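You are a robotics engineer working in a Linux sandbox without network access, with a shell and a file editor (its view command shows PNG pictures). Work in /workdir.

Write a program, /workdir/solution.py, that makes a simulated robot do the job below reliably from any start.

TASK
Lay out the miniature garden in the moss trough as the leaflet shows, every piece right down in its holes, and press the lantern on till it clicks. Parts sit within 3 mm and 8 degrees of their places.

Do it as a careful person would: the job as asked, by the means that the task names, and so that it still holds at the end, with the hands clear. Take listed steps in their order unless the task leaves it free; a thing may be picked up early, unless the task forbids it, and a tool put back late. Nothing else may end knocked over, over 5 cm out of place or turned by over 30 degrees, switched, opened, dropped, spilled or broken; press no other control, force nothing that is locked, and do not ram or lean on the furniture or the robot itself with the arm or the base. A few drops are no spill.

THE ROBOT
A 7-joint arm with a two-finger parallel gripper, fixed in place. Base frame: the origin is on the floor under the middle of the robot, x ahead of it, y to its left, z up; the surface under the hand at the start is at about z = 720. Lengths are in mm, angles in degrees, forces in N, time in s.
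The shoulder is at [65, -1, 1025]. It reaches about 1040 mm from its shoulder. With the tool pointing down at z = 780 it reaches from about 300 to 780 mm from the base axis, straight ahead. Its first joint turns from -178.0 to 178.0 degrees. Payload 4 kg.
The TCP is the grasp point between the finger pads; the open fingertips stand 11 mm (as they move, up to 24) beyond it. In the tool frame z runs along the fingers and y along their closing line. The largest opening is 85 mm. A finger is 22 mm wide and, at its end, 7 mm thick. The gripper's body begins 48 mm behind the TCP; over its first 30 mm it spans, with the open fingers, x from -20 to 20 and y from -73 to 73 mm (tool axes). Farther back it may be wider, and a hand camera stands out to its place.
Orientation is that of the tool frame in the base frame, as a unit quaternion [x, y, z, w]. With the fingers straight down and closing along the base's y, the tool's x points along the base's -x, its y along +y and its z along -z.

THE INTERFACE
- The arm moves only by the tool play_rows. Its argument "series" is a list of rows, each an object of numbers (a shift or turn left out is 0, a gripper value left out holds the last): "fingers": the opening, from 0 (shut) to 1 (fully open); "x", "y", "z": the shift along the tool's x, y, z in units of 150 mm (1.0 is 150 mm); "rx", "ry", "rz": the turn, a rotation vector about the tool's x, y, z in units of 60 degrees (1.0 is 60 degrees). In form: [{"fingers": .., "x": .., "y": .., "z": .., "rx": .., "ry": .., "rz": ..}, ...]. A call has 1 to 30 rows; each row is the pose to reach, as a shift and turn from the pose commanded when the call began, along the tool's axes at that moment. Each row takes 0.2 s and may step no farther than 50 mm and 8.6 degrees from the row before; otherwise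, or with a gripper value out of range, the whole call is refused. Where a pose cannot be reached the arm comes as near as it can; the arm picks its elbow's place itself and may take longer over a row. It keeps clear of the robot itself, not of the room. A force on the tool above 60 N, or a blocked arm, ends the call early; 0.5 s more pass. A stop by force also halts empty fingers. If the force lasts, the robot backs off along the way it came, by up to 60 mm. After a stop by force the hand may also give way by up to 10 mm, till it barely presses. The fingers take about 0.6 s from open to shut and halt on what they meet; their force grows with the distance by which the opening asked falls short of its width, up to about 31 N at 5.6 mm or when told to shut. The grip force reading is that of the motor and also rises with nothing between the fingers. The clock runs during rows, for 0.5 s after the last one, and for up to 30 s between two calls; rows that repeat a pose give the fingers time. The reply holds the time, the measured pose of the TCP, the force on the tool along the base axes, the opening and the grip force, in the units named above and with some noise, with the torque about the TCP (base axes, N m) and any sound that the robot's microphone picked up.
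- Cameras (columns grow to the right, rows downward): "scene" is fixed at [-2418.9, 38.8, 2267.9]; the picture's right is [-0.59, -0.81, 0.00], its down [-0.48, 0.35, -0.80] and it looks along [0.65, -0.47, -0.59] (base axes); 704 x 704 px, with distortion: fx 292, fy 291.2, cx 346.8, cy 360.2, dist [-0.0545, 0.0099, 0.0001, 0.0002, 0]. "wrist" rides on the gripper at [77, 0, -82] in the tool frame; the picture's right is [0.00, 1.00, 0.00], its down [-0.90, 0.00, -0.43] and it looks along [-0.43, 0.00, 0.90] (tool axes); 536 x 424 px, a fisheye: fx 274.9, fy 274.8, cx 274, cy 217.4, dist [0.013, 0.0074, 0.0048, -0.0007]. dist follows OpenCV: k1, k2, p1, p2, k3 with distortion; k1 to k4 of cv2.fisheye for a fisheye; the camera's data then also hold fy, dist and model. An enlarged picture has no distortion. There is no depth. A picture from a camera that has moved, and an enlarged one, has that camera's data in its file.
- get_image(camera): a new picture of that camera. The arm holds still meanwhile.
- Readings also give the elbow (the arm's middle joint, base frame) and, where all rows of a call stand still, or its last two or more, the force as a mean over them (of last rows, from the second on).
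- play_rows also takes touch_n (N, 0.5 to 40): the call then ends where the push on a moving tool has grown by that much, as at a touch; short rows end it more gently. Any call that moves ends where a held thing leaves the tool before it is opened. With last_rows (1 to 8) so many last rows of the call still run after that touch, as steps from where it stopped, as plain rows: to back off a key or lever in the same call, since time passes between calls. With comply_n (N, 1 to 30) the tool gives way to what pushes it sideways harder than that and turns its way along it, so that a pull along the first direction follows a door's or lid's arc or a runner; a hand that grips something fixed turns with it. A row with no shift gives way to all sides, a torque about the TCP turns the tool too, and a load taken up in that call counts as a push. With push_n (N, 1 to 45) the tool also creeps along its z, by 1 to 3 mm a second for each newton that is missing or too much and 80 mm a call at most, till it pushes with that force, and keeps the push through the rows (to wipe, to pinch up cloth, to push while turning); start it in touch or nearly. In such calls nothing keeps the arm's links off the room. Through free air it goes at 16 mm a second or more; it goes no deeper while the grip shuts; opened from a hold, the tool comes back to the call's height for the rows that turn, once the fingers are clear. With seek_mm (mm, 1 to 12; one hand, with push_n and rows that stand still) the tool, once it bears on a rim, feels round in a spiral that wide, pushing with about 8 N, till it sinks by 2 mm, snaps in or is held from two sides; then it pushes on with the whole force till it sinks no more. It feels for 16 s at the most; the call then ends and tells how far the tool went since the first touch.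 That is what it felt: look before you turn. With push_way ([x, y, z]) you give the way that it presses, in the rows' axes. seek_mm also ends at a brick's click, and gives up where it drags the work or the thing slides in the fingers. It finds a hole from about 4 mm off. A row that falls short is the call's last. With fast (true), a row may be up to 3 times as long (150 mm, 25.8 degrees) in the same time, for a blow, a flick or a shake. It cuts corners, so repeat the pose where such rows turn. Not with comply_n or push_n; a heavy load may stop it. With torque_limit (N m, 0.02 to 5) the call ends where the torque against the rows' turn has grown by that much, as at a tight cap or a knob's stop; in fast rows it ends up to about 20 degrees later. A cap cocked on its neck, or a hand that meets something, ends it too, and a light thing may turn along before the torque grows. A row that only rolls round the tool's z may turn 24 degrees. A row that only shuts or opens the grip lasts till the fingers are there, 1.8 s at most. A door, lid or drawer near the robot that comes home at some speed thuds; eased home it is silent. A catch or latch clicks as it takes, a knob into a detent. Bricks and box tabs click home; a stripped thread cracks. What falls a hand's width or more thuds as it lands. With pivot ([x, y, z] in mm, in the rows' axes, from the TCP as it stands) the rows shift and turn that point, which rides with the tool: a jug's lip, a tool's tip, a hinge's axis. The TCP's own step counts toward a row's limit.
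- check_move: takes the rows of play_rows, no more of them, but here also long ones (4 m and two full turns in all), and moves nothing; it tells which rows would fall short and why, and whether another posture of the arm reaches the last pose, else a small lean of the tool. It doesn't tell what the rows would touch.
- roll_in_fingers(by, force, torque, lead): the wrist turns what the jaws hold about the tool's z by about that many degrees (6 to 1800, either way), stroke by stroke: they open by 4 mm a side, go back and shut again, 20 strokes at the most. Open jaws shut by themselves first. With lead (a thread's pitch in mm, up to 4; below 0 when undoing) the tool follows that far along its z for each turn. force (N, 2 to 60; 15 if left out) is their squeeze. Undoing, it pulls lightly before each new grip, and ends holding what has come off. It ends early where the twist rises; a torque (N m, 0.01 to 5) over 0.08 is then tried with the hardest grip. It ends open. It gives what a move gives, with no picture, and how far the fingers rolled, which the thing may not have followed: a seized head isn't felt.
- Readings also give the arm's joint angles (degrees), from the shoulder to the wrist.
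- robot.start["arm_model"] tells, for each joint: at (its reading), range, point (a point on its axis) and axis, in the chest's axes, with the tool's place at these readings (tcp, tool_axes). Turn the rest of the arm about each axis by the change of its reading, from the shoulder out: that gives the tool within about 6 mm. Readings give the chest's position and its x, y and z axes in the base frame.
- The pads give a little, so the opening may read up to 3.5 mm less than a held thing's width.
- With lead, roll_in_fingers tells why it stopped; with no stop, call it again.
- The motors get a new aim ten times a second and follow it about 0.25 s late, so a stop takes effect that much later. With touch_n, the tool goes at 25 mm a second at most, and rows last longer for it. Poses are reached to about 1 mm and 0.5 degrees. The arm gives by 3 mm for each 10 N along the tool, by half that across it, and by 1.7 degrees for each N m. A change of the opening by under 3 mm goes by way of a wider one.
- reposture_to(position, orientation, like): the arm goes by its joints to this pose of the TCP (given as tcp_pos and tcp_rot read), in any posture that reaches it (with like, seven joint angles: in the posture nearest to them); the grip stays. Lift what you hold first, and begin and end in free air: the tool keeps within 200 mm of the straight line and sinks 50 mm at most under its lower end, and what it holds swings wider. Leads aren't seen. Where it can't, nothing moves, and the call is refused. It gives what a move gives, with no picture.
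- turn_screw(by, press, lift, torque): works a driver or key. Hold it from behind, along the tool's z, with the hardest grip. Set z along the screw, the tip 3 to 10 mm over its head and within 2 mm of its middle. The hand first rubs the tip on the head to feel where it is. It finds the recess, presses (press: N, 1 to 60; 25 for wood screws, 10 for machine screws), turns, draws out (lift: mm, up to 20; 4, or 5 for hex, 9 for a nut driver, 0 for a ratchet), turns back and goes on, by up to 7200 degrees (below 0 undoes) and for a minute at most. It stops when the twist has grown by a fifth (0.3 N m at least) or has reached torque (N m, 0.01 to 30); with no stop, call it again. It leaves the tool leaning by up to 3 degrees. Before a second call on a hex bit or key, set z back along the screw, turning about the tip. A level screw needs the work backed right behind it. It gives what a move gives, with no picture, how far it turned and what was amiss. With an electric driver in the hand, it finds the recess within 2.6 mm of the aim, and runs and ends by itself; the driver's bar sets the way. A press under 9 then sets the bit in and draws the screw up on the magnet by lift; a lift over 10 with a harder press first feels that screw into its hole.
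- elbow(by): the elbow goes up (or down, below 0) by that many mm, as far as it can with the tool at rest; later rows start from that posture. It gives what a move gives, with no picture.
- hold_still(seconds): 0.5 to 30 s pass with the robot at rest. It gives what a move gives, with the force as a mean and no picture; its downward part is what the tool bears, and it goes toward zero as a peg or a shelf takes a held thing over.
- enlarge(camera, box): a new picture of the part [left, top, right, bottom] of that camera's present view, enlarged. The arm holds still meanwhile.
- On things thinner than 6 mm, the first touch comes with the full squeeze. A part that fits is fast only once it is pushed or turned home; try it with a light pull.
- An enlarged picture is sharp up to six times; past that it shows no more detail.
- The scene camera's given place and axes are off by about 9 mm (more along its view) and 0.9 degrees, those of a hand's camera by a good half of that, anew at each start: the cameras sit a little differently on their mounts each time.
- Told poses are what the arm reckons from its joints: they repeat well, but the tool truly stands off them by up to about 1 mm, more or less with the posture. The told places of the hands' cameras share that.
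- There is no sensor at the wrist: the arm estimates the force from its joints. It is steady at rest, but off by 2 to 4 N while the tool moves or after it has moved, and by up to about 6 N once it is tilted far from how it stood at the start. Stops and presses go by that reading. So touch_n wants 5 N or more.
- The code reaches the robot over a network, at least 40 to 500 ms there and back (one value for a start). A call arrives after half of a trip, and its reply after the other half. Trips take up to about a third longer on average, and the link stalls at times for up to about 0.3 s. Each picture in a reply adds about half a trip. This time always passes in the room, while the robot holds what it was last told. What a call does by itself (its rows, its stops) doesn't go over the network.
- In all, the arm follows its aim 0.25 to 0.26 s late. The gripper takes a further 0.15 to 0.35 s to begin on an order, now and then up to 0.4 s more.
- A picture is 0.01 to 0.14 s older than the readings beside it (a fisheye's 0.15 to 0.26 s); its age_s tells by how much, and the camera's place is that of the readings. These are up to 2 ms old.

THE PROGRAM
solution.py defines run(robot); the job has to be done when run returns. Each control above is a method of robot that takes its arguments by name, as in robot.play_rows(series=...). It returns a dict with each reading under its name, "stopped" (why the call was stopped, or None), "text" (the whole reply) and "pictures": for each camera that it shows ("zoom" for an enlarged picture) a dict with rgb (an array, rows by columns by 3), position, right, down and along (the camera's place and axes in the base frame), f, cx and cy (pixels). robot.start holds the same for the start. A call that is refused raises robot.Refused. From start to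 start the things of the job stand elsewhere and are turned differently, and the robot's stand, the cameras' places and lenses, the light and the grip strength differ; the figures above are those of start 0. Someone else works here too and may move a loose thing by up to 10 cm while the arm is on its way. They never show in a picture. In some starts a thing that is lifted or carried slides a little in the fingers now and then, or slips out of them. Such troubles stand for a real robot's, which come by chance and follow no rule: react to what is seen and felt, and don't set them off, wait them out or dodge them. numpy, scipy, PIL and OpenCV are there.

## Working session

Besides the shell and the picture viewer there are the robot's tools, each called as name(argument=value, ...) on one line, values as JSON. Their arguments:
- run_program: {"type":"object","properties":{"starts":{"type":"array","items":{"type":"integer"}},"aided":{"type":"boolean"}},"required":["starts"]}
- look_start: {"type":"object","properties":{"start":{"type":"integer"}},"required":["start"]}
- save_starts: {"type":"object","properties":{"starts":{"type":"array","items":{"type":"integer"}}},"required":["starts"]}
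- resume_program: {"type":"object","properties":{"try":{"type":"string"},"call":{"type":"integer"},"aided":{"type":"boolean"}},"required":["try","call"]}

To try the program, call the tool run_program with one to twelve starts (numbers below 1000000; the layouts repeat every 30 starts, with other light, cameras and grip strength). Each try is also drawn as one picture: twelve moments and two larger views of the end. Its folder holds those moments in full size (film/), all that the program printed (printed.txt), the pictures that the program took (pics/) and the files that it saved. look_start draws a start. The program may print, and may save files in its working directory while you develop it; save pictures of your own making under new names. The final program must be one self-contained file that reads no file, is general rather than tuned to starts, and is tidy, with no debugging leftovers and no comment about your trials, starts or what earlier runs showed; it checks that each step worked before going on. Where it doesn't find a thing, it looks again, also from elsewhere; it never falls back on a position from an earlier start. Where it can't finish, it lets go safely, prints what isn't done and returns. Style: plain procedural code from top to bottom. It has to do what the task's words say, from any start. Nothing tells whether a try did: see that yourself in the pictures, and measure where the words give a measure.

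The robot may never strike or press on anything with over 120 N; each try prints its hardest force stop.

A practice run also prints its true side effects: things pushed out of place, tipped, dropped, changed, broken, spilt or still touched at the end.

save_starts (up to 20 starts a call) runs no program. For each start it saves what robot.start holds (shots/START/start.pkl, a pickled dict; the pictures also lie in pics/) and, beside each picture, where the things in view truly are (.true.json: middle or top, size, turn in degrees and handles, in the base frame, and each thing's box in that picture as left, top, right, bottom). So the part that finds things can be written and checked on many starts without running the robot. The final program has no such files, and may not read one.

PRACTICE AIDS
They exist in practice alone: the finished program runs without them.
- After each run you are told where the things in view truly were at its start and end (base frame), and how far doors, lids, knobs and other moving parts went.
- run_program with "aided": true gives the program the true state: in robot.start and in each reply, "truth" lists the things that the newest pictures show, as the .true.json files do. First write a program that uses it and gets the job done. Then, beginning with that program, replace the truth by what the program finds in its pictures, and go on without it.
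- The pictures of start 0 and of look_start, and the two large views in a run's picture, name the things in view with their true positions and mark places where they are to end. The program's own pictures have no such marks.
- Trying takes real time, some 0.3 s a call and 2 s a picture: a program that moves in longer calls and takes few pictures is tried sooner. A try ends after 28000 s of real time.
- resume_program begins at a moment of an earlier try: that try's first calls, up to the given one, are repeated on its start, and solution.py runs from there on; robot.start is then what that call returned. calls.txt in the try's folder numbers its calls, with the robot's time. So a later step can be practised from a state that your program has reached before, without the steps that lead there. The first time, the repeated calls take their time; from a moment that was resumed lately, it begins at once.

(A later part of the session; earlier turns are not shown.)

```bash
cd /workdir; cat src/h_work.py
```

```text
# ---------------------------------------------------------------- moving a piece

def firm(shift, swing):
    return np.diag([shift] * 3 + [swing] * 3)


def close_fit(job, piece, view, frame):
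    """The piece's pose in one view. If it is about where expected, what one view cannot tell well is kept."""
    solid = solid_of(piece["kind"])
    patches = patches_round(job, [view], apply(frame, solid["middle"]), solid["radius"] + 18, piece)
    loose = judge(solid, fit_edges(solid, frame, patches, (6, 4, 2.5, 1.5, 1), firm(0.1, 0.02)), patches)
    tight = judge(solid, fit_edges(solid, frame, patches, (2.5, 1.5, 1, 0.7), firm(4, 0.3)), patches)
    log("   close", "loose %.2f %.2f tight %.2f %.2f" % (loose["colour"], loose["edges"], tight["colour"], tight["edges"]), *[((apply(f["pose"], solid["middle"]) - apply(frame, solid["middle"])) @ view["tool"][:3, :3], turn_vector(f["pose"][:3, :3] @ frame[:3, :3].T) @ view["tool"][:3, :3]) for f in (loose, tight)])  # DEV
    return tight if tight["edges"] > loose["edges"] - 0.04 else loose


def check_hold(job):
    if finger_gap(job) < max(0.5 * job["held_gap"], job["held_gap"] - 15):
        piece, job["held"] = job["held"], None
        piece.update(last_seen=(middle_of(piece) + tool_pose(job)[:3, 3]) / 2, pose=None)
        raise Setback("it slipped out of the fingers")
    job["held"]["pose"] = tool_pose(job) @ job["hold"]


def pick_up(job, piece, move):
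    kind, gap = piece["kind"], move["width"] + PICK_SPARE
    tool = move["start"] @ move["grip"]
    piece["failed"].append(tool)
    above, wide = backed(tool, APPROACH), min(OPEN, gap + 30)
    travel(job, above, wide if clearance(job, above[None], wide)[0] > 6 else gap, onward=tool)
    fit = close_fit(job, piece, take_view(job, middle_of(piece), solid_of(kind)["radius"] + 20), move["start"])
    if not convincing(kind, fit) or np.greater(pose_gap(kind, fit["pose"], move["start"]), (4, 8)).any():
        raise Setback("it is not where it was")
    piece["pose"] = shifted(move["start"], apply(fit["pose"], solid_of(kind)["middle"]) - middle_of(piece))
    tool = piece["pose"] @ move["grip"]
    set_fingers(job, gap)
    play(job, as_rows(job, np.r_[line(tool_pose(job), tool, 5), [tool, tool]]), touch_n=7)
    if short_of(job, tool) > 2.5:
        raise Setback("the fingers met something")
    set_fingers(job, 0)
    log("   grip", finger_gap(job), move["width"], job["reply"]["gripper_force"], job["reply"]["force"])  # DEV
    if not max(0.75 * move["width"] - 2, 1.5) < finger_gap(job) < move["width"] + 4:
        set_fingers(job, gap)
        raise Setback("the fingers did not close on it as planned")
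    job.update(held=piece, hold=inverse(move["grip"]), held_gap=finger_gap(job))
    move_straight(job, shifted(tool, (DEPTHS.get(kind, PEG) + 8) * UP), 6)
    check_hold(job)
    piece["failed"].pop()


def sight_held(job, view, thorough):
    """Sees how the piece sits in the fingers."""
    piece = job["held"]
    kind = piece["kind"]
    fit = close_fit(job, piece, view, piece["pose"])
    if thorough or fit["edges"] < 0.48:
        found = search_at(job, piece, [view], middle_of(piece), [fit["pose"]])
        log("   searched in hand", found and "%.2f %.2f" % (found["colour"], found["edges"]))  # DEV
        if found is not None and found["total"] > 1.1 * fit["total"]:
            poses = same_poses(kind, found["pose"])
            fit = dict(found, pose=poses[length(turn_vector(poses[:, :3, :3] @ piece["pose"][:3, :3].T)).argmin()])
    if not convincing(kind, fit):
        raise Setback("it cannot be made out in the fingers")
    log("   in hand", dev_error(job, kind, fit["pose"]))  # DEV
    if np.greater(pose_gap(kind, fit["pose"], piece["pose"]), (2.5, 5)).any(): log("   SLID", np.round(pose_gap(kind, fit["pose"], piece["pose"]), 1), (apply(fit["pose"], solid_of(kind)["middle"]) - middle_of(piece)) @ view["tool"][:3, :3], "%.2f %.2f" % (fit["colour"], fit["edges"]))  # DEV
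    piece["pose"], job["hold"] = fit["pose"], inverse(view["tool"]) @ fit["pose"]


def sight_target(job, piece, move, view):
    """Where the piece has to go, as this view shows the holes or the piece that it goes on."""
    host, mouth = piece["host"] if move["final"] else None, move["end"][:3, 3] + move["depth"] * UP
    if host is None:
        solid, frame = make_solid([(colour, points) for colour, points in job["scenery"]["blocks"]
                                   if colour in ("cream", "hole", "board") and length(points - mouth).max() < 110]), np.eye(4)
    else:
        solid, frame = solid_of(host["kind"]), host["pose"]
    patches = patches_round(job, [view], mouth, 75, host)
    support, best = 0.3, frame
    for offset in np.r_[[0 * UP], 3 * turn_about(2, np.arange(0, 360, 60.0))[:, 0]]:
        if support < 0.6:
            seen = fit_edges(solid, shifted(frame, offset), patches, (2, 1.4, 1, 0.7), np.diag([2, 2, 4, 1e4, 1e4, 2]))
            total, shown = edge_support(solid, seen, patches)
            if shown / (total + 10) > support + 0.03:
                support, best = shown / (total + 10), seen
    log("   target", apply(best @ inverse(frame), mouth) - mouth, turn_vector((best @ inverse(frame))[:3, :3])[2].round(2), float(support), round(total))  # DEV
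    return best @ inverse(frame) @ move["end"]


def take_aim(job, piece, move, thorough=False):
    """The tool pose that brings the piece to its stop, from one view of both."""
    check_hold(job)
    view = take_view(job, (middle_of(piece) + move["end"][:3, 3]) / 2, 68)
    sight_held(job, view, thorough)
    end = sight_target(job, piece, move, view) if move["depth"] else move["end"]
    if piece["kind"] in ROUND:
        end = pose(end[:3, 3], least_turn(piece["pose"][:3, 2], end[:3, 2]) @ piece["pose"][:3, :3])
    costs, _ = grip_costs(job, piece, end[None], present_grip(job), RELEASE_SPARE, least=-1)
    if pose_gap(piece["kind"], piece["pose"], end)[1] > 35 or not np.isfinite(costs[0]):
        raise Setback("it has shifted too far in the fingers")
    return end @ inverse(job["hold"])


def lower(job, tool, beyond, force):
    """Goes down slowly till something is felt; tells how far above the tool pose that was."""
    end = shifted(tool, -beyond * UP)
    play(job, as_rows(job, line(tool_pose(job), end, max(1.3, short_of(job, end) / 28))), touch_n=force)
    log("   lower", (tool_pose(job) - tool)[:3, 3], job["reply"]["force"], bool(job["reply"]["stopped"]), job["clicked"])  # DEV
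    return tool_pose(job)[2, 3] - tool[2, 3]


def push_home(job, tool, move):
    """Lowers the piece into its holes, feeling for them if it meets their rim; false if it stays out."""
    beyond, halfway = 0 if move["short"] else 2.5, max(3, move["depth"] / 2)
    left = lower(job, tool, beyond, 6)
    if left > 2.2:
        left = lower(job, tool, beyond, 10)
    if left > halfway:
        play(job, [{}] * 8, push_n=10, seek_mm=3, push_way=(-UP @ tool_pose(job)[:3, :3]).tolist())
        log("   seek", (tool_pose(job) - tool)[:3, 3], job["reply"]["force"], job["reply"]["stopped"])  # DEV
        left = tool_pose(job)[2, 3] - tool[2, 3]
    return left <= halfway


def press_on(job):
    """Presses the lantern down, harder each time, till it clicks."""
    down = -UP @ tool_pose(job)[:3, :3] / 150
    for depth in (2, 5, 9):
        play(job, [dict(zip("xyz", (share * depth * down).tolist())) for share in (0.25, 0.5, 0.75, 1, 1, 1, 0.5, 0, 0)])
        log("   press", depth, job["clicked"])  # DEV
        if job["clicked"]:
            return


def let_go(job):
    set_fingers(job, finger_gap(job) + RELEASE_SPARE)
    job["held"] = None
    move_straight(job, backed(tool_pose(job), APPROACH), 10)


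def put_down(job, piece, move):
    tool, depth = move["end"] @ move["grip"], move["depth"]
    piece["failed"].append(tool)
    travel(job, shifted(tool, (depth + 22) * UP), onward=tool)
    for attempt in range(3):
        tool = take_aim(job, piece, move, thorough=attempt > 0)
        move_straight(job, shifted(tool, (depth + 4) * UP), 8)
        if not depth:
            lower(job, tool, 0, 6)
            break
        tool = take_aim(job, piece, move)
        move_straight(job, shifted(tool, (depth + 3) * UP), 4)
        if push_home(job, tool, move):
            break
        move_straight(job, shifted(tool_pose(job), 22 * UP), 6)
    else:
        raise Setback("it does not go into its holes")
    if piece["kind"] == "lantern" and move["final"]:
        press_on(job)
    piece["pose"] = shifted(move["end"], -move["short"] * UP)
    let_go(job)
    piece["failed"].pop()


def lay_down_anyhow(job, piece):
    """Lowers the piece, however it is held, till it bears on a free part of a rack or on what is below."""
    spots = [spot for spot in SPARE_SPOTS if is_free(job, piece, spot, 60)]
    with suppress(Setback):
        if spots:
            spot = min(spots, key=lambda spot: length(spot - middle_of(piece)))
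            travel(job, pose(spot + 100 * UP, tool_pose(job)[:3, :3]))
    lower(job, shifted(tool_pose(job), (BENCH - tool_pose(job)[2, 3]) * UP), 0, 6)
    check_hold(job)
    let_go(job)


def recover(job):
    """Gets the hand empty and free. What it still holds is set down on a rack."""
    piece = job["held"]
    with suppress(Setback):
        if piece is not None:
            check_hold(job)
            move = best_move(job, piece, spare_stops(job, piece), present_grip(job))
            log("  aside", move.get("note"))  # DEV
            if np.isfinite(move["cost"]):
                put_down(job, piece, move)
    with suppress(Setback):
        if job["held"] is not None:
            log("  ANYHOW")  # DEV
            lay_down_anyhow(job, piece)
    with suppress(Setback):
        if clearance(job, tool_pose(job)[None], finger_gap(job))[0] < 12:
            move_straight(job, backed(tool_pose(job), 45), 10)


# ---------------------------------------------------------------- the job

def move_garden(job, change):
    """Takes in that the trough has moved, with all that stands in it."""
    log("   GARDEN MOVED", change[:3, 3], turn_vector(change[:3, :3])[2])  # DEV
    job["trough"] = change @ job["trough"]
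    for piece in job["pieces"]:
        if piece["done"]:
            piece["pose"] = change @ piece["pose"]
    set_room(job)


def check_trough(job):
    centre = apply(job["trough"], MOSS * UP)
    go_to_viewpoint(job, centre, (0, -0.1, 1), 330)
    frame, rings, _ = match_rings(ring_centres(take_view(job, centre, 190), centre))
    if len(rings) >= 6 and length(apply(frame, RINGS[rings]) - apply(job["trough"], RINGS[rings])).max() > 3:
        move_garden(job, frame @ inverse(job["trough"]))


def misfit(job, piece, frame):
    """How far the piece, in that pose, is shifted from its place, and by what angle it is turned."""
    goal, middle = goal_of(job, piece), solid_of(piece["kind"])["middle"]
    return apply(frame, middle) - apply(goal, middle), pose_gap(piece["kind"], frame, goal)[1]


def sits_right(job, piece, frame):
    """A piece that stands this low and straight near its place can only be right down in its holes."""
    shift, swing = misfit(job, piece, frame)
    return length(shift[:2]) < 6 and -4 < shift[2] < 2.2 and swing < 6


def place_piece(job, piece):
    """Looks at the piece and moves it, over and over, till it is seen to sit right."""
    setbacks = 0
    for _ in range(9):
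        dev_mark(job)  # DEV
        try:
            if setbacks == 2:
                check_trough(job)
            if setbacks == 5 or not locate(job, piece):
                return
            if sits_right(job, piece, piece["pose"]):
                log("PLACED", piece["kind"], *misfit(job, piece, piece["pose"]))  # DEV
                shift = misfit(job, piece, piece["pose"])[0] * [1, 1, 0]
                piece.update(pose=goal_of(job, piece), done=True)
                if length(shift) > 2 and piece["host"] is None:
                    move_garden(job, pose(shift))
                return
            move = plan_move(job, piece)
            pick_up(job, piece, move)
            put_down(job, piece, move)
        except Setback as reason:
            print(f"{piece['kind']}: {reason}")
            log("SETBACK", piece["kind"], reason)  # DEV
            setbacks += 1
            recover(job)


def check_garden(job):
    """Looks the garden over; a piece that is not seen to sit right is taken in hand again."""
    views = [view for x in (-65, 65) for view in look_round(job, apply(job["trough"], (x, 0, MOSS + 20)), 105, 270, 28)]
    for piece in job["pieces"]:
        if piece["done"]:
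            kind, spot = piece["kind"], middle_of(piece)
            fit = best_fit(kind, [piece["pose"]], patches_round(job, views_of(views, spot, 3), spot, solid_of(kind)["radius"] + 10, piece))
            piece["done"] = convincing(kind, fit) and sits_right(job, piece, fit["pose"])
            log("FINAL", kind, piece["done"], "%.2f %.2f" % (fit["colour"], fit["edges"]), *misfit(job, piece, fit["pose"]))  # DEV


def start_job(robot):
    start, pieces = robot.start, []
    for kind, host, place in LEAFLET:
        pieces.append({"kind": kind, "host": next((p for p in pieces if p["kind"] == host), None), "place": place,
                       "pose": None, "last_seen": MOSS * UP, "failed": [], "done": False})
    job = {"robot": robot, "reply": start, "arm": arm_sizes(start), "lens": start["pictures"]["wrist"],
           "model": {name: np.array(value, float) for name, value in start["arm_model"].items()},
           "kit": np.eye(4), "trough": np.eye(4), "tent": None, "tint": (0, 0), "random": np.random.default_rng(0),
           "pieces": pieces, "held": None, "clicked": False}
    job["mount"] = job["told_mount"] = inverse(tool_pose(job)) @ camera_pose(job["lens"])
    set_room(job)
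    return job


def get_bearings(job):
    if dev_resume(job): return True  # DEV
    for _ in range(3):
        try:
            job["kit"] = np.eye(4)
            find_trough(job)
            calibrate(job)
            survey(job)
            return True
        except Setback as reason:
            print(f"looking round: {reason}")
    return False


def run(robot):
    job = start_job(robot)
    pieces = job["pieces"]
    if get_bearings(job):
        for _ in range(3):
            for piece in pieces:
                if not piece["done"] and (piece["host"] is None or piece["host"]["done"]):
                    place_piece(job, piece)
            check_garden(job)
            if all(piece["done"] for piece in pieces):
                break
        with suppress(Setback):
            travel(job, easy_pose(job, MOSS * UP, 430, 1000))
    undone = [piece["kind"] for piece in pieces if not piece["done"]]
    print("Not in place: " + ", ".join(undone) if undone else "All pieces are in place.")
    print("The lantern clicked." if job["clicked"] else "The lantern was not heard to click.")
```

```bash
cd /workdir; cat src/d_camera.py src/e_fitting.py
```

```text
# ---------------------------------------------------------------- pictures and calibration
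# A view is a picture without distortion, with the camera's pose and the hand as it stood.

def camera_pose(picture):
    axes = np.array([picture["right"], picture["down"], picture["along"]]).T
    return pose(picture["position"], Rotation.from_matrix(axes).as_matrix())


def fisheye_pixels(lens, rays):
    off_axis = length(rays[..., :2])[..., None] + 1e-9
    angle = np.arctan2(off_axis, rays[..., 2:])
    bent = angle * np.polyval(np.r_[lens["dist"][::-1], 1], angle ** 2)
    return rays[..., :2] / off_axis * bent * [lens["f"], lens["fy"]] + [lens["cx"], lens["cy"]]


def project(view, points):
    local = apply(inverse(view["camera"]), points)
    return view["f"] * local[..., :2] / np.maximum(local[..., 2:], 1) + view["centre"]


def sample(image, pixels, method=cv2.INTER_LINEAR):
    return cv2.remap(image, np.float32(pixels), None, method)


def take_view(job, target, radius):
    """An enlarged picture of the ball round the target."""
    robot, lens, tool = job["robot"], job["lens"], tool_pose(job)
    ball = apply(inverse(tool @ job["mount"]), target + radius * directions(200))
    flat = np.clip(ball[:, :2] / np.maximum(ball[:, 2:], 1), -1.5, 1.5)
    (left, top), (right, bottom) = flat.min(0), flat.max(0)
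    a, b, c, d = fisheye_pixels(lens, np.array([(left, top, 1), (right, top, 1), (left, bottom, 1), (right, bottom, 1)]))
    height, width = lens["rgb"].shape[:2]
    low = np.clip([max(a[0], c[0]), max(a[1], b[1])], 0, [width - 30, height - 30])
    high = np.clip([min(b[0], d[0]), min(c[1], d[1])], low + 29, [width - 1, height - 1])
    reply = robot.enlarge(camera="wrist", box=np.r_[low, high].round().astype(int).tolist())
    picture = reply["pictures"]["zoom"]
    tool[:3, :3] = (inverse(job["kit"]) @ camera_pose(picture))[:3, :3] @ job["told_mount"][:3, :3].T
    view = {"rgb": picture["rgb"], "f": picture["f"], "centre": np.array([picture["cx"], picture["cy"]]),
            "camera": tool @ job["mount"], "tool": tool, "gap": finger_gap(job)}
    dev_view(job, view, reply)  # DEV
    return view


def go_to_viewpoint(job, target, toward, reach, roll=None):
    """Puts the camera at about that reach from the target, as nearly in the given direction as the arm allows."""
    ways = directions(300)
    ways = np.r_[[unit(toward)], ways[ways[:, 2] > 0.55]]
    rolls = turn_about(2, np.arange(0, 360, 15.0))[:, :, 0]
    way, down, stretch = [a.ravel() for a in np.meshgrid(range(len(ways)), range(len(rolls)), [1, 1.25, 1.6])]
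    aim = frame_along(-ways[way], np.cross(ways[way], rolls[down])) @ turn_about(0, -13)
    tools = pose(target + ways[way] * reach * stretch[:, None], aim) @ inverse(job["mount"])
    cost = angle_between(ways[way], toward) / 6 + 1.5 * arm_strain(job, tools) + 5 * (stretch - 1)
    last_joint = joint_angles(job, tools)[:, 6]
    if roll is None:
        cost += length(turn_vector(tools[:, :3, :3] @ tool_pose(job)[:3, :3].T)) / 90 + (last_joint / 150) ** 2
    else:
        cost += abs(last_joint - roll) / 20
    order = np.argsort(cost)[:np.isfinite(cost).sum()]
    for start in range(0, len(order), 40):
        batch = tools[order[start:start + 40]]
        free = batch[clearance(job, batch, OPEN) >= 24]
        if len(free):
            travel(job, free[0], OPEN)
            return
    raise Setback("there is no place to look from")


def level_grid(centre, half, step, z):
    xs = np.arange(-half, half + step / 2, step)
    return np.stack(np.broadcast_arrays(centre[0] + xs[None], centre[1] + xs[:, None], z), -1)


def moss_patch(picture):
    """Where a wide picture shows most moss (base frame), or None."""
    grid = level_grid((0, 0), 1000, 4, MOSS)
    rays = apply(inverse(camera_pose(picture)), grid)
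    r, g, b = np.moveaxis(np.float32(sample(picture["rgb"], fisheye_pixels(picture, rays))), 2, 0)
    moss = (g > 1.08 * r) & (g > 1.9 * b) & (g > 25) & (rays[..., 2] > 0) & (length(grid[..., :2]) < 950)
    cover = cv2.blur(np.float32(moss), (41, 41))
    if cover.max() < 0.15:
        return None
    best = grid.reshape(-1, 3)[cover.argmax()]
    return grid[moss & (length(grid - best) < 170)].mean(0)


def ring_centres(view, centre):
    """The light rings round dark holes that the view shows at the level of the moss."""
    step = 0.4
    grid = level_grid(centre, 200, step, MOSS)
    flat = np.float32(sample(view["rgb"], project(view, grid), cv2.INTER_CUBIC))
    radius = length(level_grid((0, 0), 8, step, 0))
    ring, beside = np.exp(-(radius - 4.8) ** 2), (radius < 3) + np.exp(-(radius - 7) ** 2)
    match = cv2.filter2D(np.minimum(flat[..., 0], 1.6 * flat[..., 2]), -1, ring / ring.sum() - beside / beside.sum())
    i, j = np.nonzero((match == ndimage.maximum_filter(match, 25))[1:-1, 1:-1]) + np.ones((2, 1), int)
    best = np.argsort(-match[i, j])[:24]
    i, j = i[best], j[best]
    before, at, after = match[[i, i - 1], [j - 1, j]], match[i, j], match[[i, i + 1], [j + 1, j]]
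    points = grid[i, j]
    points[:, :2] += (step * 0.5 * (before - after) / (before + after - 2 * at - 1e-6)).T
    return points[at > 0.55 * np.median(at[:10])]


def match_rings(points):
    """The turn and shift that lay the trough's rings on the points, and which ring meets which point."""
    best, most = (np.eye(4), [], []), 0
    for rotation in turn_about(2, np.arange(0, 360, 1.0)) if len(points) else ():
        shifts = points[None] - (RINGS @ rotation.T)[:, None]
        gaps = length(shifts - shifts[:, :4].reshape(-1, 1, 1, 3))
        merits = np.clip(1 - (gaps / 7) ** 2, 0, 1).sum((1, 2))
        if merits.max() > most:
            rings, found = np.nonzero(gaps[merits.argmax()] < 6)
            best, most = (pose(shifts[rings, found].mean(0), rotation), rings, found), merits.max()
    return best


def find_trough(job):
    """Sets the kit's frame roughly; until then it is the base frame."""
    robot = job["robot"]
    picture = job["lens"]
    for heading in (0, 45, -45, 90, -90, None):
        moss = moss_patch(picture)
        if moss is not None and change_posture(job, moss):
            here = tool_pose(job)
            move_straight(job, here @ pose(rotation=turn_about(1, 30)))
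            moss = moss_patch(robot.get_image(camera="wrist")["pictures"]["wrist"])
        if moss is not None:
            frame, rings, _ = match_rings(ring_centres(take_view(job, moss, 170), moss))
            if len(rings) >= 10:
                job["kit"] = frame
                return
        if heading is not None:
            change_posture(job, turn_about(2, heading) @ [600, 0, 0])
            picture = robot.get_image(camera="wrist")["pictures"]["wrist"]
    raise Setback("the trough is nowhere to be seen")


def calibrate(job):
    """Finds the kit's frame and how the camera sits on the hand, from the rings seen from several sides."""
    centre = np.array([0, -5, MOSS])
    seen = []
    for toward, reach, roll in (((0, -0.1, 1), 280, -90), ((-0.5, -0.1, 1), 270, -50), ((0, 0.35, 1), 270, 0),
                                ((0, -0.7, 1), 290, 0), ((0.5, -0.1, 1), 270, 50), ((0, -0.1, 1), 330, 100)):
        go_to_viewpoint(job, centre, toward, reach, roll)
        view = take_view(job, centre, 140)
        points = ring_centres(view, centre)
        _, rings, found = match_rings(points)
        if len(rings) >= 8:
            seen.append((view, RINGS[rings], project(view, points[found])))
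    if len(seen) < 4:
        raise Setback("the trough's holes are not clearly seen")

    def corrections(x):
        return pose(x[:3], turn(x[3:6])), pose(x[6:9], turn_about(2, x[9]))

    def misfit(x):
        mount, kit = corrections(x)
        return np.concatenate([(project(dict(view, camera=view["camera"] @ mount), apply(kit, rings)) - pixels).ravel()
                               for view, rings, pixels in seen])

    result = least_squares(misfit, np.zeros(10), loss="soft_l1", f_scale=0.5)
    if np.median(abs(result.fun)) > 1.5:
        raise Setback("the views of the trough do not agree")
    mount, kit = corrections(result.x)
    job["mount"], job["kit"] = job["mount"] @ mount, job["kit"] @ kit
    log("calibrated", len(seen), result.x.round(2), result.fun.std().round(2), job["kit"][:3, 3].round(2), turn_vector(job["kit"][:3, :3]).round(2))  # DEV


def look_round(job, target, radius, reach, lean):
    """Views of the target from three sides, other ones each time."""
    views = []
    for heading in job["random"].uniform(0, 120) + np.array([0, 120, 240]):
        try:
            go_to_viewpoint(job, target, turn_about(2, heading) @ turn_about(1, lean) @ UP, reach)
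        except Setback:
            continue
        views.append(take_view(job, target, radius))
    return views


# ---------------------------------------------------------------- fitting models to pictures
# A patch is the part of a view round one spot, at one pixel per mm, with what is known to show there.

FINE = 3
EDGE_WORTH = 6.0


def looks_of(rgb):
    """Log brightness, redness and blueness."""
    mix = np.float32([[1 / 3, 1 / 3, 1 / 3], [1.5, -1.5, 0], [0, -1.5, 1.5]])
    return cv2.transform(np.log(np.float32(rgb) + 15), mix)


def known_scene(job, view, targets, left_out):
    """Depth and colour of the bench, the known pieces and the hand along rays from the camera."""
    things = [(job["scenery"], np.eye(4)), (hand_solid(round(view["gap"])), view["tool"])]
    things += [(solid_of(piece["kind"]), piece["pose"]) for piece in others(job, left_out)]
    eye, rays = view["camera"][:3, 3], targets.reshape(-1, 3)
    axis = rays[len(rays) // 2] - eye
    depth, colour = np.full(len(rays), 9.0, np.float32), np.full(len(rays), COLOUR_INDEX["any"])
    for solid, frame in things:
        toward = apply(frame, solid["middle"]) - eye
        spread_angle = np.degrees(np.arcsin(solid["radius"] / length(toward))) if length(toward) > solid["radius"] else 180
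        if angle_between(toward, axis) < spread_angle + angle_between(rays[0] - eye, axis):
            back = inverse(frame)
            share, paint, _ = cast(solid, apply(back, eye), apply(back, rays))
            colour, depth = np.where(share < depth, paint, colour), np.minimum(share, depth)
    return depth.reshape(targets.shape[:2]), colour.reshape(targets.shape[:2])


def make_patch(job, view, centre, radius, left_out):
    eye, half = view["camera"][:3, 3], int(radius)
    reach, size = length(centre - eye), 2 * half + 1
    camera = pose(eye, frame_along(centre - eye, view["camera"][:3, 0]))
    grid = apply(camera, level_grid((0, 0), half, 1, reach))
    pixels = project(view, grid)
    inside = ((pixels > 1) & (pixels < np.array(view["rgb"].shape[1::-1]) - 2)).all(2)
    if inside.mean() < 0.15:
        return None
    corners = np.array([(0, 0), (0, size - 1), (size - 1, 0), (size - 1, size - 1)])
    warp = cv2.getPerspectiveTransform(np.float32(pixels[corners[:, 1], corners[:, 0]]), np.float32(FINE * corners + 1))
    smooth = cv2.GaussianBlur(view["rgb"], (0, 0), 0.4 * view["f"] / reach / FINE)
    fine = cv2.warpPerspective(smooth, warp, (FINE * size, FINE * size), flags=cv2.INTER_CUBIC, borderMode=cv2.BORDER_REPLICATE)
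    depth, colour = known_scene(job, view, grid, left_out)
    looks = looks_of(cv2.resize(fine, (size, size), interpolation=cv2.INTER_AREA))
    ground = inside & np.isin(colour, [COLOUR_INDEX[name] for name in ("bench", "board", "cork", "moss")])
    light = np.median(looks[ground] - COLOUR_TABLE[colour[ground], :3], axis=0) if ground.any() else np.zeros(3)
    return {"camera": camera, "f": reach, "centre": np.array([half, half]), "rgb": fine, "behind": colour,
            "light": light, "looks": looks - np.float32([np.clip(light[0], -0.4, 0.3), *job["tint"]]), "evidence": {},
            "depth": cv2.erode(np.float32(depth * reach * inside), np.ones((3, 3))) + 1}


def patches_round(job, views, centre, radius, left_out):
    patches = [make_patch(job, view, centre, radius, left_out) for view in views]
    return [patch for patch in patches if patch is not None]


def slopes(patch):
    """How the looks change across and down the patch, at the fine scale."""
    if "slopes" not in patch:
        smooth = cv2.GaussianBlur(looks_of(patch["rgb"]), (0, 0), 1.1)
        patch["slopes"] = [cv2.Sobel(smooth, -1, *order, scale=0.16) for order in ((1, 0), (0, 1))]
    return patch["slopes"]


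def likelihood(looks, colour):
    mean, spread_of = COLOUR_TABLE[colour, :3], COLOUR_TABLE[colour, 3:]
    return (1 + length((looks - mean) / spread_of) ** 2 / 4) ** -3.5 / spread_of.prod()


def evidence(patch, colour):
    """From -1 to 1 for each pixel: whether it looks more like that colour than like what is known to be there."""
    if "usual" not in patch:
        shares = {c: cv2.GaussianBlur(np.float32(patch["behind"] == c), (0, 0), 1.2) for c in np.unique(patch["behind"])}
        patch["usual"] = sum(share * likelihood(patch["looks"], c) for c, share in shares.items())
        patch["unknown"] = shares.get(COLOUR_INDEX["any"], 0)
    if colour not in patch["evidence"]:
        like = likelihood(patch["looks"], colour)
        patch["evidence"][colour] = np.tanh(np.log((like + 1) / (patch["usual"] + patch["unknown"] * like + 1)) / 3)
    return patch["evidence"][colour]


def in_sight(patch, points):
    ahead = apply(inverse(patch["camera"]), points)[:, 2]
    column, row = np.clip(project(patch, points).round().astype(int), 0, len(patch["depth"]) - 1).T
    inner = (np.minimum(column, row) > 0) & (np.maximum(column, row) < len(patch["depth"]) - 1)
    return inner & (ahead < patch["depth"][row, column])


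def match_edges(patch, points, tangents, reach):
    """For each edge point: the direction across it, how far that way the picture has an edge, and how clearly."""
    across = unit(np.cross(points - patch["camera"][:3, 3], tangents))
    at, ahead, aside = FINE * project(patch, np.array([points, points + tangents, points + across])) + 1
    steps = np.linspace(-1, 1, 25) * max(reach, 1.0)
    gx, gy = [sample(slope, at[:, None] + (aside - at)[:, None] * steps[:, None]) for slope in slopes(patch)]
    tx, ty = np.float32(unit(ahead - at)).T[:, :, None, None]
    rise = length(gx * ty - gy * tx) - length(gx * tx + gy * ty)
    before, middle, after = rise[:, :-2], rise[:, 1:-1], rise[:, 2:]
    clarity = ((middle >= before) & (middle > after) & (middle > 0)) * abs(middle) / (abs(middle) + 0.04)
    best = np.arange(len(points)), (clarity * np.exp(-(steps[1:-1] / steps[-1]) ** 2)).argmax(1)
    between = np.clip(0.5 * (before - after)[best] / ((before + after - 2 * middle)[best] - 1e-9), -0.5, 0.5)
    return across, steps[best[1] + 1] + (steps[1] - steps[0]) * between, clarity[best]


def edges_in(patch, solid, frame):
    """The solid's edge points that the patch can show."""
    index, _ = visible_edges(solid, apply(inverse(frame), patch["camera"][:3, 3]))
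    return index[in_sight(patch, apply(frame, solid["edge"][index]))]


def fit_edges(solid, frame, patches, reaches, firmness=None):
    """Moves the solid until its edges meet those in the patches; the firmness (6 x 6) ties it to where it was."""
    moved, slack = np.zeros(6), np.zeros((len(patches), 3))
    for reach in reaches:
        pivot, rows, gaps, weights = apply(frame, solid["middle"]), [], [], []
        for k, patch in enumerate(patches):
            index = edges_in(patch, solid, frame)
            if len(index):
                points = apply(frame, solid["edge"][index])
                across, gap, clarity = match_edges(patch, points + slack[k], solid["tangent"][index] @ frame[:3, :3].T, reach)
                rows.append(np.c_[across, np.radians(np.cross(points - pivot, across)), np.kron(np.eye(len(patches))[k], across)])
                gaps.append(gap)
                weights.append(clarity * solid["weight"][index])
        if not rows:
            break
        rows, gaps, weights = map(np.concatenate, (rows, gaps, weights))
        tie = np.diag(np.r_[np.zeros(6), np.full(slack.size, 12.0 if len(patches) > 1 else 1e4)])
        tie[:6, :6] = 0 if firmness is None else firmness
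        damping = np.diag(np.r_[[0.05] * 3, [0.01] * 3, np.zeros(slack.size)])
        step = np.zeros(len(tie))
        for _ in range(5):
            weighted = rows.T * weights / (1 + ((gaps - rows @ step) / (0.3 * reach)) ** 2)
            step = np.linalg.solve(weighted @ rows + tie + damping, weighted @ gaps - tie @ np.r_[moved, slack.ravel()])
        frame, moved, slack = nudged(frame, step, pivot), moved + step[:6], slack + step[6:].reshape(-1, 3)
    return frame


def edge_support(solid, frame, patches):
    """The length of the solid's edges that the patches can show, and how much of it they do show."""
    total = shown = 0.0
    for patch in patches:
        index = edges_in(patch, solid, frame)
        if len(index):
            points, tangents = apply(frame, solid["edge"][index]), solid["tangent"][index] @ frame[:3, :3].T
            _, gap, clarity = match_edges(patch, points, tangents, 1.5)
            lengths = 1.5 * solid["weight"][index] * length(np.cross(tangents, patch["camera"][:3, 2]))
            total, shown = total + lengths.sum(), shown + lengths @ (clarity / (1 + (gap / 0.9) ** 2))
    return total, shown


def judge(solid, frame, patches):
    """How well the patches agree with the solid in that pose: a total, and the shares of colour and edges."""
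    back, area, colour = inverse(frame), 1.0, 0.0
    for patch in patches:
        grid = apply(back @ patch["camera"], level_grid((0, 0), patch["centre"][0], 1, patch["f"]).reshape(-1, 3))
        depth, paint, _ = cast(solid, apply(back, patch["camera"][:3, 3]), grid)
        seen = (paint >= 0) & (depth * patch["f"] < patch["depth"].ravel())
        area += seen.sum()
        colour += sum(evidence(patch, c).ravel()[seen & (paint == c)].sum() for c in np.unique(paint[seen]))
    edges, shown = edge_support(solid, frame, patches)
    return {"pose": frame, "total": colour + EDGE_WORTH * (shown - 0.25 * edges), "area": area,
            "colour": colour / area, "edges": shown / (edges + 1)}
```

```bash
cd /workdir; cat src/f_search.py; cat dev/hooks.py; cat dev/build.py
```

```text
# ---------------------------------------------------------------- finding the pieces

SIGHTS = directions(110)
TILES = [np.array([-side * x, side * 130, RACK]) for side in SIDES for x in (-350, -120, 120, 350)]


def even_picks(weights, count):
    total = np.cumsum(weights)
    picks = np.searchsorted(total, (np.arange(count) + 0.5) / count * total[-1])
    return picks, total[-1] / count / weights[picks]


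@lru_cache(None)
def sketches(kind):
    """For each direction of sight, a few points of the piece's faces and edges that show, and what they stand for."""
    solid, table = solid_of(kind), []
    step = solid["radius"] / 16
    for sight in SIGHTS:
        eye = solid["middle"] + 260 * sight
        grid = apply(pose(solid["middle"], frame_along(sight, (0.5, 0.7, 0.4))),
                     level_grid((0, 0), solid["radius"], step, 0).reshape(-1, 3))
        depth, colour, _ = cast(solid, eye, grid)
        hit = np.argsort(colour, kind="stable")[(colour < 0).sum():]
        picks, areas = even_picks(np.bincount(colour[hit])[colour[hit]] ** -0.5, 44)
        hit = hit[picks]
        index, _ = visible_edges(solid, eye)
        lengths = 1.5 * solid["weight"][index] * length(np.cross(solid["tangent"][index], sight))
        index = index[even_picks(lengths, 52)[0]]
        table.append((np.r_[eye + (grid[hit] - eye) * depth[hit, None], solid["edge"][index]].T,
                      solid["tangent"][index].T, colour[hit],
                      np.r_[areas * step ** 2, np.full(len(index), EDGE_WORTH * lengths.sum() / len(index))]))
    return [np.float32(column) for column in zip(*table)]


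def edge_maps(patch):
    """For eight directions, how near each pixel is to a clear edge that runs that way."""
    gx, gy = slopes(patch)
    xx, xy, yy = [cv2.resize(np.einsum("ijk,ijk->ij", a, b), patch["depth"].shape, interpolation=cv2.INTER_AREA)
                  for a, b in ((gx, gx), (gx, gy), (gy, gy))]
    maps = []
    for c, s, _ in np.float32(turn_about(2, np.arange(8) * 22.5)[:, :, 0]):
        along = abs(c * c * xx + 2 * c * s * xy + s * s * yy)
        rise = np.maximum(np.sqrt(abs(xx + yy - along)) - 1.5 * np.sqrt(along), 0)
        near = rise / (rise + 0.04)
        for _ in range(3):
            near = np.maximum(near, 0.72 * cv2.dilate(near, None))
        maps.append(near - 0.25)
    return maps


def rough_scores(kind, frames, patches, stacks):
    """A quick stand-in for judging the piece in each of many poses."""
    points, tangents, colours, weights = sketches(kind)
    total = 0
    for patch, stack in zip(patches, stacks):
        local = np.float32(inverse(patch["camera"]) @ frames)
        rotation, size = local[:, :3, :3], len(patch["depth"])
        eyes = -(local[:, None, :3, 3] @ rotation)[:, 0] - solid_of(kind)["middle"]
        sight = (eyes @ SIGHTS.T).argmax(1)
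        seen = rotation @ points[sight] + local[:, :3, 3:]
        pixels = np.clip(seen[:, :2] * (np.float32(patch["f"]) / seen[:, 2:]) + size / 2, 0, size - 1).astype(np.int32)
        pixels = pixels[:, 1] * size + pixels[:, 0]
        along = rotation @ tangents[sight]
        heading = (np.arctan2(along[:, 1], along[:, 0]) * (8 / np.pi) + 8.5).astype(np.int32) & 7
        layer = np.concatenate([colours[sight].astype(np.int32) + 8, heading], 1)
        shown = seen[:, 2] < patch["depth"].take(pixels)
        total = total + (stack.take(layer * size * size + pixels) * weights[sight] * shown).sum(1)
    return total


def pose_gap(kind, a, b):
    """Distance and angle between two poses of a piece, its symmetry set aside."""
    middle = solid_of(kind)["middle"]
    turns = turn_vector(a[:3, :3].T @ b[:3, :3] @ turn_about(2, SYMMETRY[kind]))
    angle = angle_between(a[:3, 2], b[:3, 2]) if kind in ROUND else length(turns).min()
    return length(apply(a, middle) - apply(b, middle)), angle


def likely_poses(kind, spot, patches):
    """Tries the piece near the spot in all attitudes and improves on the best by random steps."""
    solid, random = solid_of(kind), np.random.default_rng(0)
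    stacks = [np.array(edge_maps(patch) + [evidence(patch, c) if c in solid["colours"] else patch["depth"] * 0
                                           for c in range(solid["colours"].max() + 1)]) for patch in patches]
    keys = np.isin(solid["skin_colour"], [COLOUR_INDEX[name] for name in KEY_COLOURS[kind]])
    pivot = solid["skin"][keys].mean(0)
    rotations = Rotation.random(400 if kind in ROUND else 900, random).as_matrix()
    rotations[:24] = turn_about(2, np.arange(24) * 15.0)
    frames = pose(spot - rotations @ pivot, rotations)
    for keep, rounds, trials, shift, swing in ((900, 3, 6, 6, 5), (250, 6, 7, 3, 9), (70, 9, 10, 1.6, 6), (30, 8, 12, 0.7, 2.5)):
        frames = frames[:keep]
        for _ in range(rounds):
            tried = np.repeat(frames, trials, 0)
            steps = random.normal(size=(len(tried), 6)) * random.uniform(0.2, 1.3, (len(tried), 2)).repeat(3, 1)
            steps[::trials] = 0
            rotations = turn(steps[:, 3:] * swing) @ tried[:, :3, :3]
            tried = pose(tried[:, :3, 3] + steps[:, :3] * shift + (tried[:, :3, :3] - rotations) @ pivot, rotations)
            scores = rough_scores(kind, tried, patches, stacks).reshape(-1, trials)
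            frames = tried[np.arange(len(scores)) * trials + scores.argmax(1)][np.argsort(-scores.max(1))]
    distinct = []
    for frame in frames:
        if len(distinct) < 4 and all(np.greater(pose_gap(kind, frame, other), (6, 20)).any() for other in distinct):
            distinct.append(frame)
    return distinct


def look_alikes(kind, frame):
    """The pose turned by quarters and halves about the piece's own axes."""
    middle = solid_of(kind)["middle"]
    spins = [] if kind in ROUND else [(0, 0, angle) for angle in (90, 180, 270) if angle not in SYMMETRY[kind]]
    return [frame @ nudged(np.eye(4), np.r_[0, 0, 0, swing], middle) for swing in spins + [(180, 0, 0)]]


def best_fit(kind, frames, patches):
    solid = solid_of(kind)
    return max((judge(solid, fit_edges(solid, frame, patches, (3.5, 2.2, 1.3)), patches) for frame in frames),
               key=lambda fit: fit["total"])


def convincing(kind, fit):
    """The bridge has nearly the colour of the board, so its colours count for less."""
    enough = 0.55 if kind == "bridge" else 0.8
    return fit["area"] > 80 and (fit["edges"] > 0.55 or fit["edges"] > 0.22 and fit["colour"] + fit["edges"] > enough)


def views_of(views, spot, count):
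    """The views that show the spot best."""
    ratings = []
    for view in views:
        scale = view["f"] / length(view["camera"][:3, 3] - spot)
        pixel = project(view, spot)
        margin = min(pixel.min(), (view["rgb"].shape[1::-1] - pixel).min()) / scale
        tool = inverse(view["tool"])
        hidden = cast(hand_solid(round(view["gap"])), apply(tool, view["camera"][:3, 3]), apply(tool, spot[None]))[0][0] < 1
        ratings.append(scale * min(margin + 10, 45) * (not hidden))
    return [views[i] for i in np.argsort(ratings)[::-1][:count] if ratings[i] > 0]


def search_at(job, piece, views, spot, guesses=()):
    """The best pose of the piece near the spot, or None if no view shows that or another piece is there."""
    kind = piece["kind"]
    patches = patches_round(job, views_of(views, spot, 3), spot, 1.3 * solid_of(kind)["radius"] + 16, piece)
    if not patches:
        return None
    fit = best_fit(kind, likely_poses(kind, spot, patches) + list(guesses), patches)
    if not is_free(job, piece, apply(fit["pose"], solid_of(kind)["middle"]), 8):
        return None
    return best_fit(kind, [fit["pose"]] + look_alikes(kind, fit["pose"]), patches) if fit["colour"] > 0.1 else fit


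def wide_patches(job, views):
    """One patch for all that each view shows of the bench."""
    patches = []
    for view in views:
        eye = view["camera"][:3, 3]
        ray = view["camera"][:3, :3] @ unit(np.r_[np.array(view["rgb"].shape[1::-1]) / 2 - view["centre"], view["f"]])
        reach = (eye[2] - BOARD) / max(-ray[2], 0.4)
        patches += patches_round(job, [view], eye + ray * reach, min(reach * len(view["rgb"]) / 2 / view["f"], 190), None)
    return patches


def likely_spots(kind, patches, taken):
    """Spots above the ground where the patches show much of the piece's colours, best first."""
    size = solid_of(kind)["radius"]
    grid = np.stack(np.meshgrid(np.arange(-460, 461, 6.0), np.arange(-255, 331, 6.0), np.arange(728, 812, 9.0)), -1).reshape(-1, 3)
    votes, voters = np.zeros(len(grid)), np.zeros(len(grid))
    for patch in patches:
        colours = np.max([evidence(patch, COLOUR_INDEX[name]) for name in KEY_COLOURS[kind]], axis=0)
        colours = np.clip(colours - 0.2, 0, 1) * (patch["depth"] > 2)
        for piece in taken:
            outline = cv2.convexHull(np.int32(project(patch, apply(piece["pose"], solid_of(piece["kind"])["corners"]))))
            cv2.fillConvexPoly(cv2.polylines(colours, [outline], True, 0, 4), outline, 0)
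        if "grid" not in patch:
            shown = np.flatnonzero(in_sight(patch, grid))
            patch["grid"] = shown, tuple(project(patch, grid[shown]).round().astype(int).T[::-1])
        shown, pixels = patch["grid"]
        votes[shown] += np.sqrt(cv2.GaussianBlur(colours, (0, 0), size / 4)[pixels])
        voters[shown] += 1
    votes, spots = votes / (voters + 0.7), []
    while len(spots) < 4 and votes.max() > 0.08:
        spots.append(grid[votes.argmax()])
        votes[length(grid - spots[-1]) < size + 20] = 0
    return spots


def rack_poses(kind):
    if kind in RACK_POCKETS:
        return [pose(RACK_POCKETS[kind])]
    return [pose((x, y, RACK - PEG)) for x, y in RACK_SLOTS.get(kind, ())]


def is_free(job, piece, spot, room):
    return all(length(middle_of(other) - spot) > room for other in others(job, piece))


def find_pieces(job, views):
    """Looks in the views for every piece whose place is not known: first in the racks, then everywhere."""
    order = list(KEY_COLOURS)
    missing = sorted((p for p in job["pieces"] if p["pose"] is None), key=lambda p: order.index(p["kind"]))
    for piece in missing:
        kind = piece["kind"]
        for home in rack_poses(kind):
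            spot = apply(home, solid_of(kind)["middle"])
            if piece["pose"] is None and is_free(job, piece, spot, 10):
                fit = best_fit(kind, [home], patches_round(job, views_of(views, spot, 3), spot, solid_of(kind)["radius"] + 10, piece))
                if convincing(kind, fit) and np.less(pose_gap(kind, fit["pose"], home), (3.5, 7)).all():
                    piece["pose"] = fit["pose"]
    patches = wide_patches(job, views)
    for piece in missing:
        kind, fits = piece["kind"], []
        for spot in likely_spots(kind, patches, others(job)) if piece["pose"] is None else ():
            fit = search_at(job, piece, views, spot)
            log("  spot", kind, spot, fit and (round(fit["total"]), round(fit["area"]), round(float(fit["colour"]), 2), round(float(fit["edges"]), 2)))  # DEV
            if fit is not None and convincing(kind, fit):
                fits.append(fit)
                if fit["edges"] > 0.45 and fit["colour"] > 0.55:
                    break
        if fits:
            piece["pose"] = max(fits, key=lambda fit: fit["colour"] + 2 * fit["edges"])["pose"]


def find_leaflet(patches):
    """The pose of the standing leaflet, from the line where its white front meets the bench; None if unclear."""
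    grid = level_grid((100, 200), 400, 2, BENCH)
    white = seen = 0
    for patch in patches:
        lighter = likelihood(patch["looks"], COLOUR_INDEX["white"]) > likelihood(patch["looks"], COLOUR_INDEX["bench"])
        shown = in_sight(patch, grid.reshape(-1, 3) + 3 * UP).reshape(grid.shape[:2])
        white, seen = white + sample(np.float32(lighter), project(patch, grid)) * shown, seen + shown
    white, best = np.float32(white / (seen + 1e-3)), (0.6, None)
    for heading in range(-20, 21):
        frame = pose((100, 200, BENCH), turn_about(2, heading))
        turned = apply(frame, level_grid((0, 0), 400, 2, 0)[170:260])
        strip = cv2.blur(sample(white, (turned - grid[0, 0])[..., :2] / 2), (209, 3), borderType=cv2.BORDER_CONSTANT)
        step = strip[4:] - strip[:-4]
        if step.max() > best[0]:
            best = step.max(), pose(turned[2:-2].reshape(-1, 3)[step.argmax()], frame[:3, :3]) @ pose((0, 96.5, 0))
    return best[1]


def read_room(job, views):
    """Takes the colour of the light and the place of the leaflet from views of the whole bench."""
    job["tint"] = np.median([patch["light"] for patch in wide_patches(job, views[::2])], axis=0)[1:]
    job["tent"] = find_leaflet(wide_patches(job, views[len(views) // 2:]))
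    tent = job["tent"]  # DEV
    log("tent", None if tent is None else (tent[:3, 3], turn_vector(tent[:3, :3])[2]), job["tint"])  # DEV
    set_room(job)


def survey(job):
    views = [view for tile in TILES for view in look_round(job, tile, 145, 330, 23)]
    read_room(job, views)
    find_pieces(job, views)


def inspect(job, piece):
    """Looks closely at where the piece was last seen and takes its pose from that; false if it is not there."""
    spot = middle_of(piece)
    fit = search_at(job, piece, look_round(job, spot, solid_of(piece["kind"])["radius"] + 40, 230, 36), spot, [piece["pose"]])
    found = fit is not None and convincing(piece["kind"], fit) and fit["edges"] > 0.38
    log("inspect", piece["kind"], found, fit and "%.2f %.2f" % (fit["colour"], fit["edges"]), fit and dev_error(job, piece["kind"], fit["pose"]))  # DEV
    piece.update(pose=fit["pose"] if found else None, last_seen=spot)
    return found


def locate(job, piece):
    """Makes sure of the piece's pose; if it is gone, searches outward from where it was. False if that fails."""
    if piece["pose"] is not None and inspect(job, piece):
        return True
    spot, views = np.r_[piece["last_seen"][:2], RACK], []
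    for tile in [spot] + sorted(TILES, key=lambda tile: length(tile - spot)):
        views = views[-3:] + look_round(job, tile, 145, 330, 23)
        find_pieces(job, views)
        if piece["pose"] is not None and inspect(job, piece):
            return True
    print(f"{piece['kind']}: it is nowhere to be seen")
    log("SETBACK LOST", piece["kind"])  # DEV
    return False



import pickle, time
np.set_printoptions(suppress=True, linewidth=200, precision=1, legacy="1.25")
DEV = {"n": 0, "t0": time.time(), "truth": None, "calls": 0, "t": 0}
NAMES={'model cottage':'cottage','thatched roof':'roof','brick chimney':'chimney','post lantern':'lantern','model lamp post':'post','model fir tree':'fir','spotted toadstool':'toadstool','stone well':'well','well canopy':'canopy','arched bridge':'bridge','garden seat':'seat','picket fence':'fence'}
def dev_view(job, view, reply):
    DEV["n"] += 1; view["id"] = DEV["n"]; DEV["truth"] = reply.get("truth")
    os.makedirs("views", exist_ok=True)
    d = dict(view, rgb=cv2.imencode(".png", view["rgb"], [cv2.IMWRITE_PNG_COMPRESSION, 1])[1], truth=reply.get("truth"), kit=job["kit"], pieces=job["pieces"], held=job["held"], tint=job["tint"])
    pickle.dump(d, open("views/%03d.pkl" % DEV["n"], "wb"))
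def log(*a):
    with open("log.txt", "a") as f: print("[%4.0f c%d v%d]" % (DEV["t"], DEV["calls"], DEV["n"]), " ".join(str(round(x, 2)) if isinstance(x, float) else str(x) for x in a).replace("array", ""), file=f)
    DEV["bad"] = DEV.get("bad", 0) + (a[0] in ("SETBACK", "SETBACK LOST")) + 0.25 * (a[0] == "plan")
    if DEV["bad"] > 17 or time.time() - DEV["t0"] > 2700 or os.path.exists("/workdir/STOP") or os.path.exists("STOP"): raise KeyError("stop")
def dev_error(job, kind, frame):
    c = apply(frame, solid_of(kind)["middle"]); s = "at %s tilt %.0f" % (c.round(), angle_between(frame[:3, 2], UP))
    T = [(c - apply(inverse(job["kit"]), t["centre"]), t.get("tilt", 0)) for t in DEV["truth"] or [] if NAMES.get(t["name"]) == kind]
    return s + (" err %s true tilt %d" % min(T, key=lambda t: length(t[0])) if T else "")
def dev_mark(job):
    os.makedirs("marks", exist_ok=True)
    pickle.dump({k: v for k, v in job.items() if k not in ("robot", "reply")}, open("marks/%d.pkl" % DEV["calls"], "wb"))
def dev_resume(job):
    if job["reply"]["t"] < 1: return False
    path = open("/workdir/RESUME").read().strip(); job.update(pickle.load(open(path, "rb"))); DEV["calls"] = int(path.split("/")[-1][:-4]); return True
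class Counted:
    def __init__(s, r):
        s.r = r; s.Refused = r.Refused; s.start = r.start
        if r.start["t"] > 1: s.start = dict(pickle.load(open("/workdir/shots/0/start.pkl", "rb")), **{k: v for k, v in r.start.items() if k != "pictures"})
    def __getattr__(s, n):
        def f(**k):
            r = getattr(s.r, n)(**k); DEV["calls"] += 1; DEV["t"] = r.get("t", DEV["t"])
            with open("replies.txt", "a") as o: print(DEV["calls"], n, {a: b for a, b in k.items() if a != "series"}, len(k.get("series", [])), r["text"].replace("\n", " | ")[:900], file=o)
            if "heard" in r["text"]: log("   HEARD", r["text"].partition("heard:")[2][:60].split("\n")[0])
            if r.get("stopped") and "touch_n" not in k and "seek_mm" not in k: log("   STOPPED", r["stopped"])
            return r
        return f
real_run = run
def run(robot):
    try: real_run(Counted(robot))
    except KeyError as e:
        if "stop" not in str(e): raise
        return
    log("END real %.0f cpu %.0f" % (time.time() - DEV["t0"], time.process_time()))
import glob,sys,re
src=''.join(open(f).read() for f in sorted(glob.glob('/workdir/src/*.py')))
if len(sys.argv)>1 and sys.argv[1]=='final':
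    src=''.join(l for l in src.splitlines(True) if '# DEV' not in l)
    open('/workdir/solution.py','w').write(src.rstrip()+'\n')
else:
    open('/workdir/dev/sol.py','w').write(src)
    if len(sys.argv)>1: open('/workdir/solution.py','w').write('import os\nos.environ["OPENBLAS_NUM_THREADS"]="1"\n'+src+open('/workdir/dev/hooks.py').read()+(open('/workdir/dev/'+sys.argv[1]).read() if sys.argv[1]!='dev' else ''))
```

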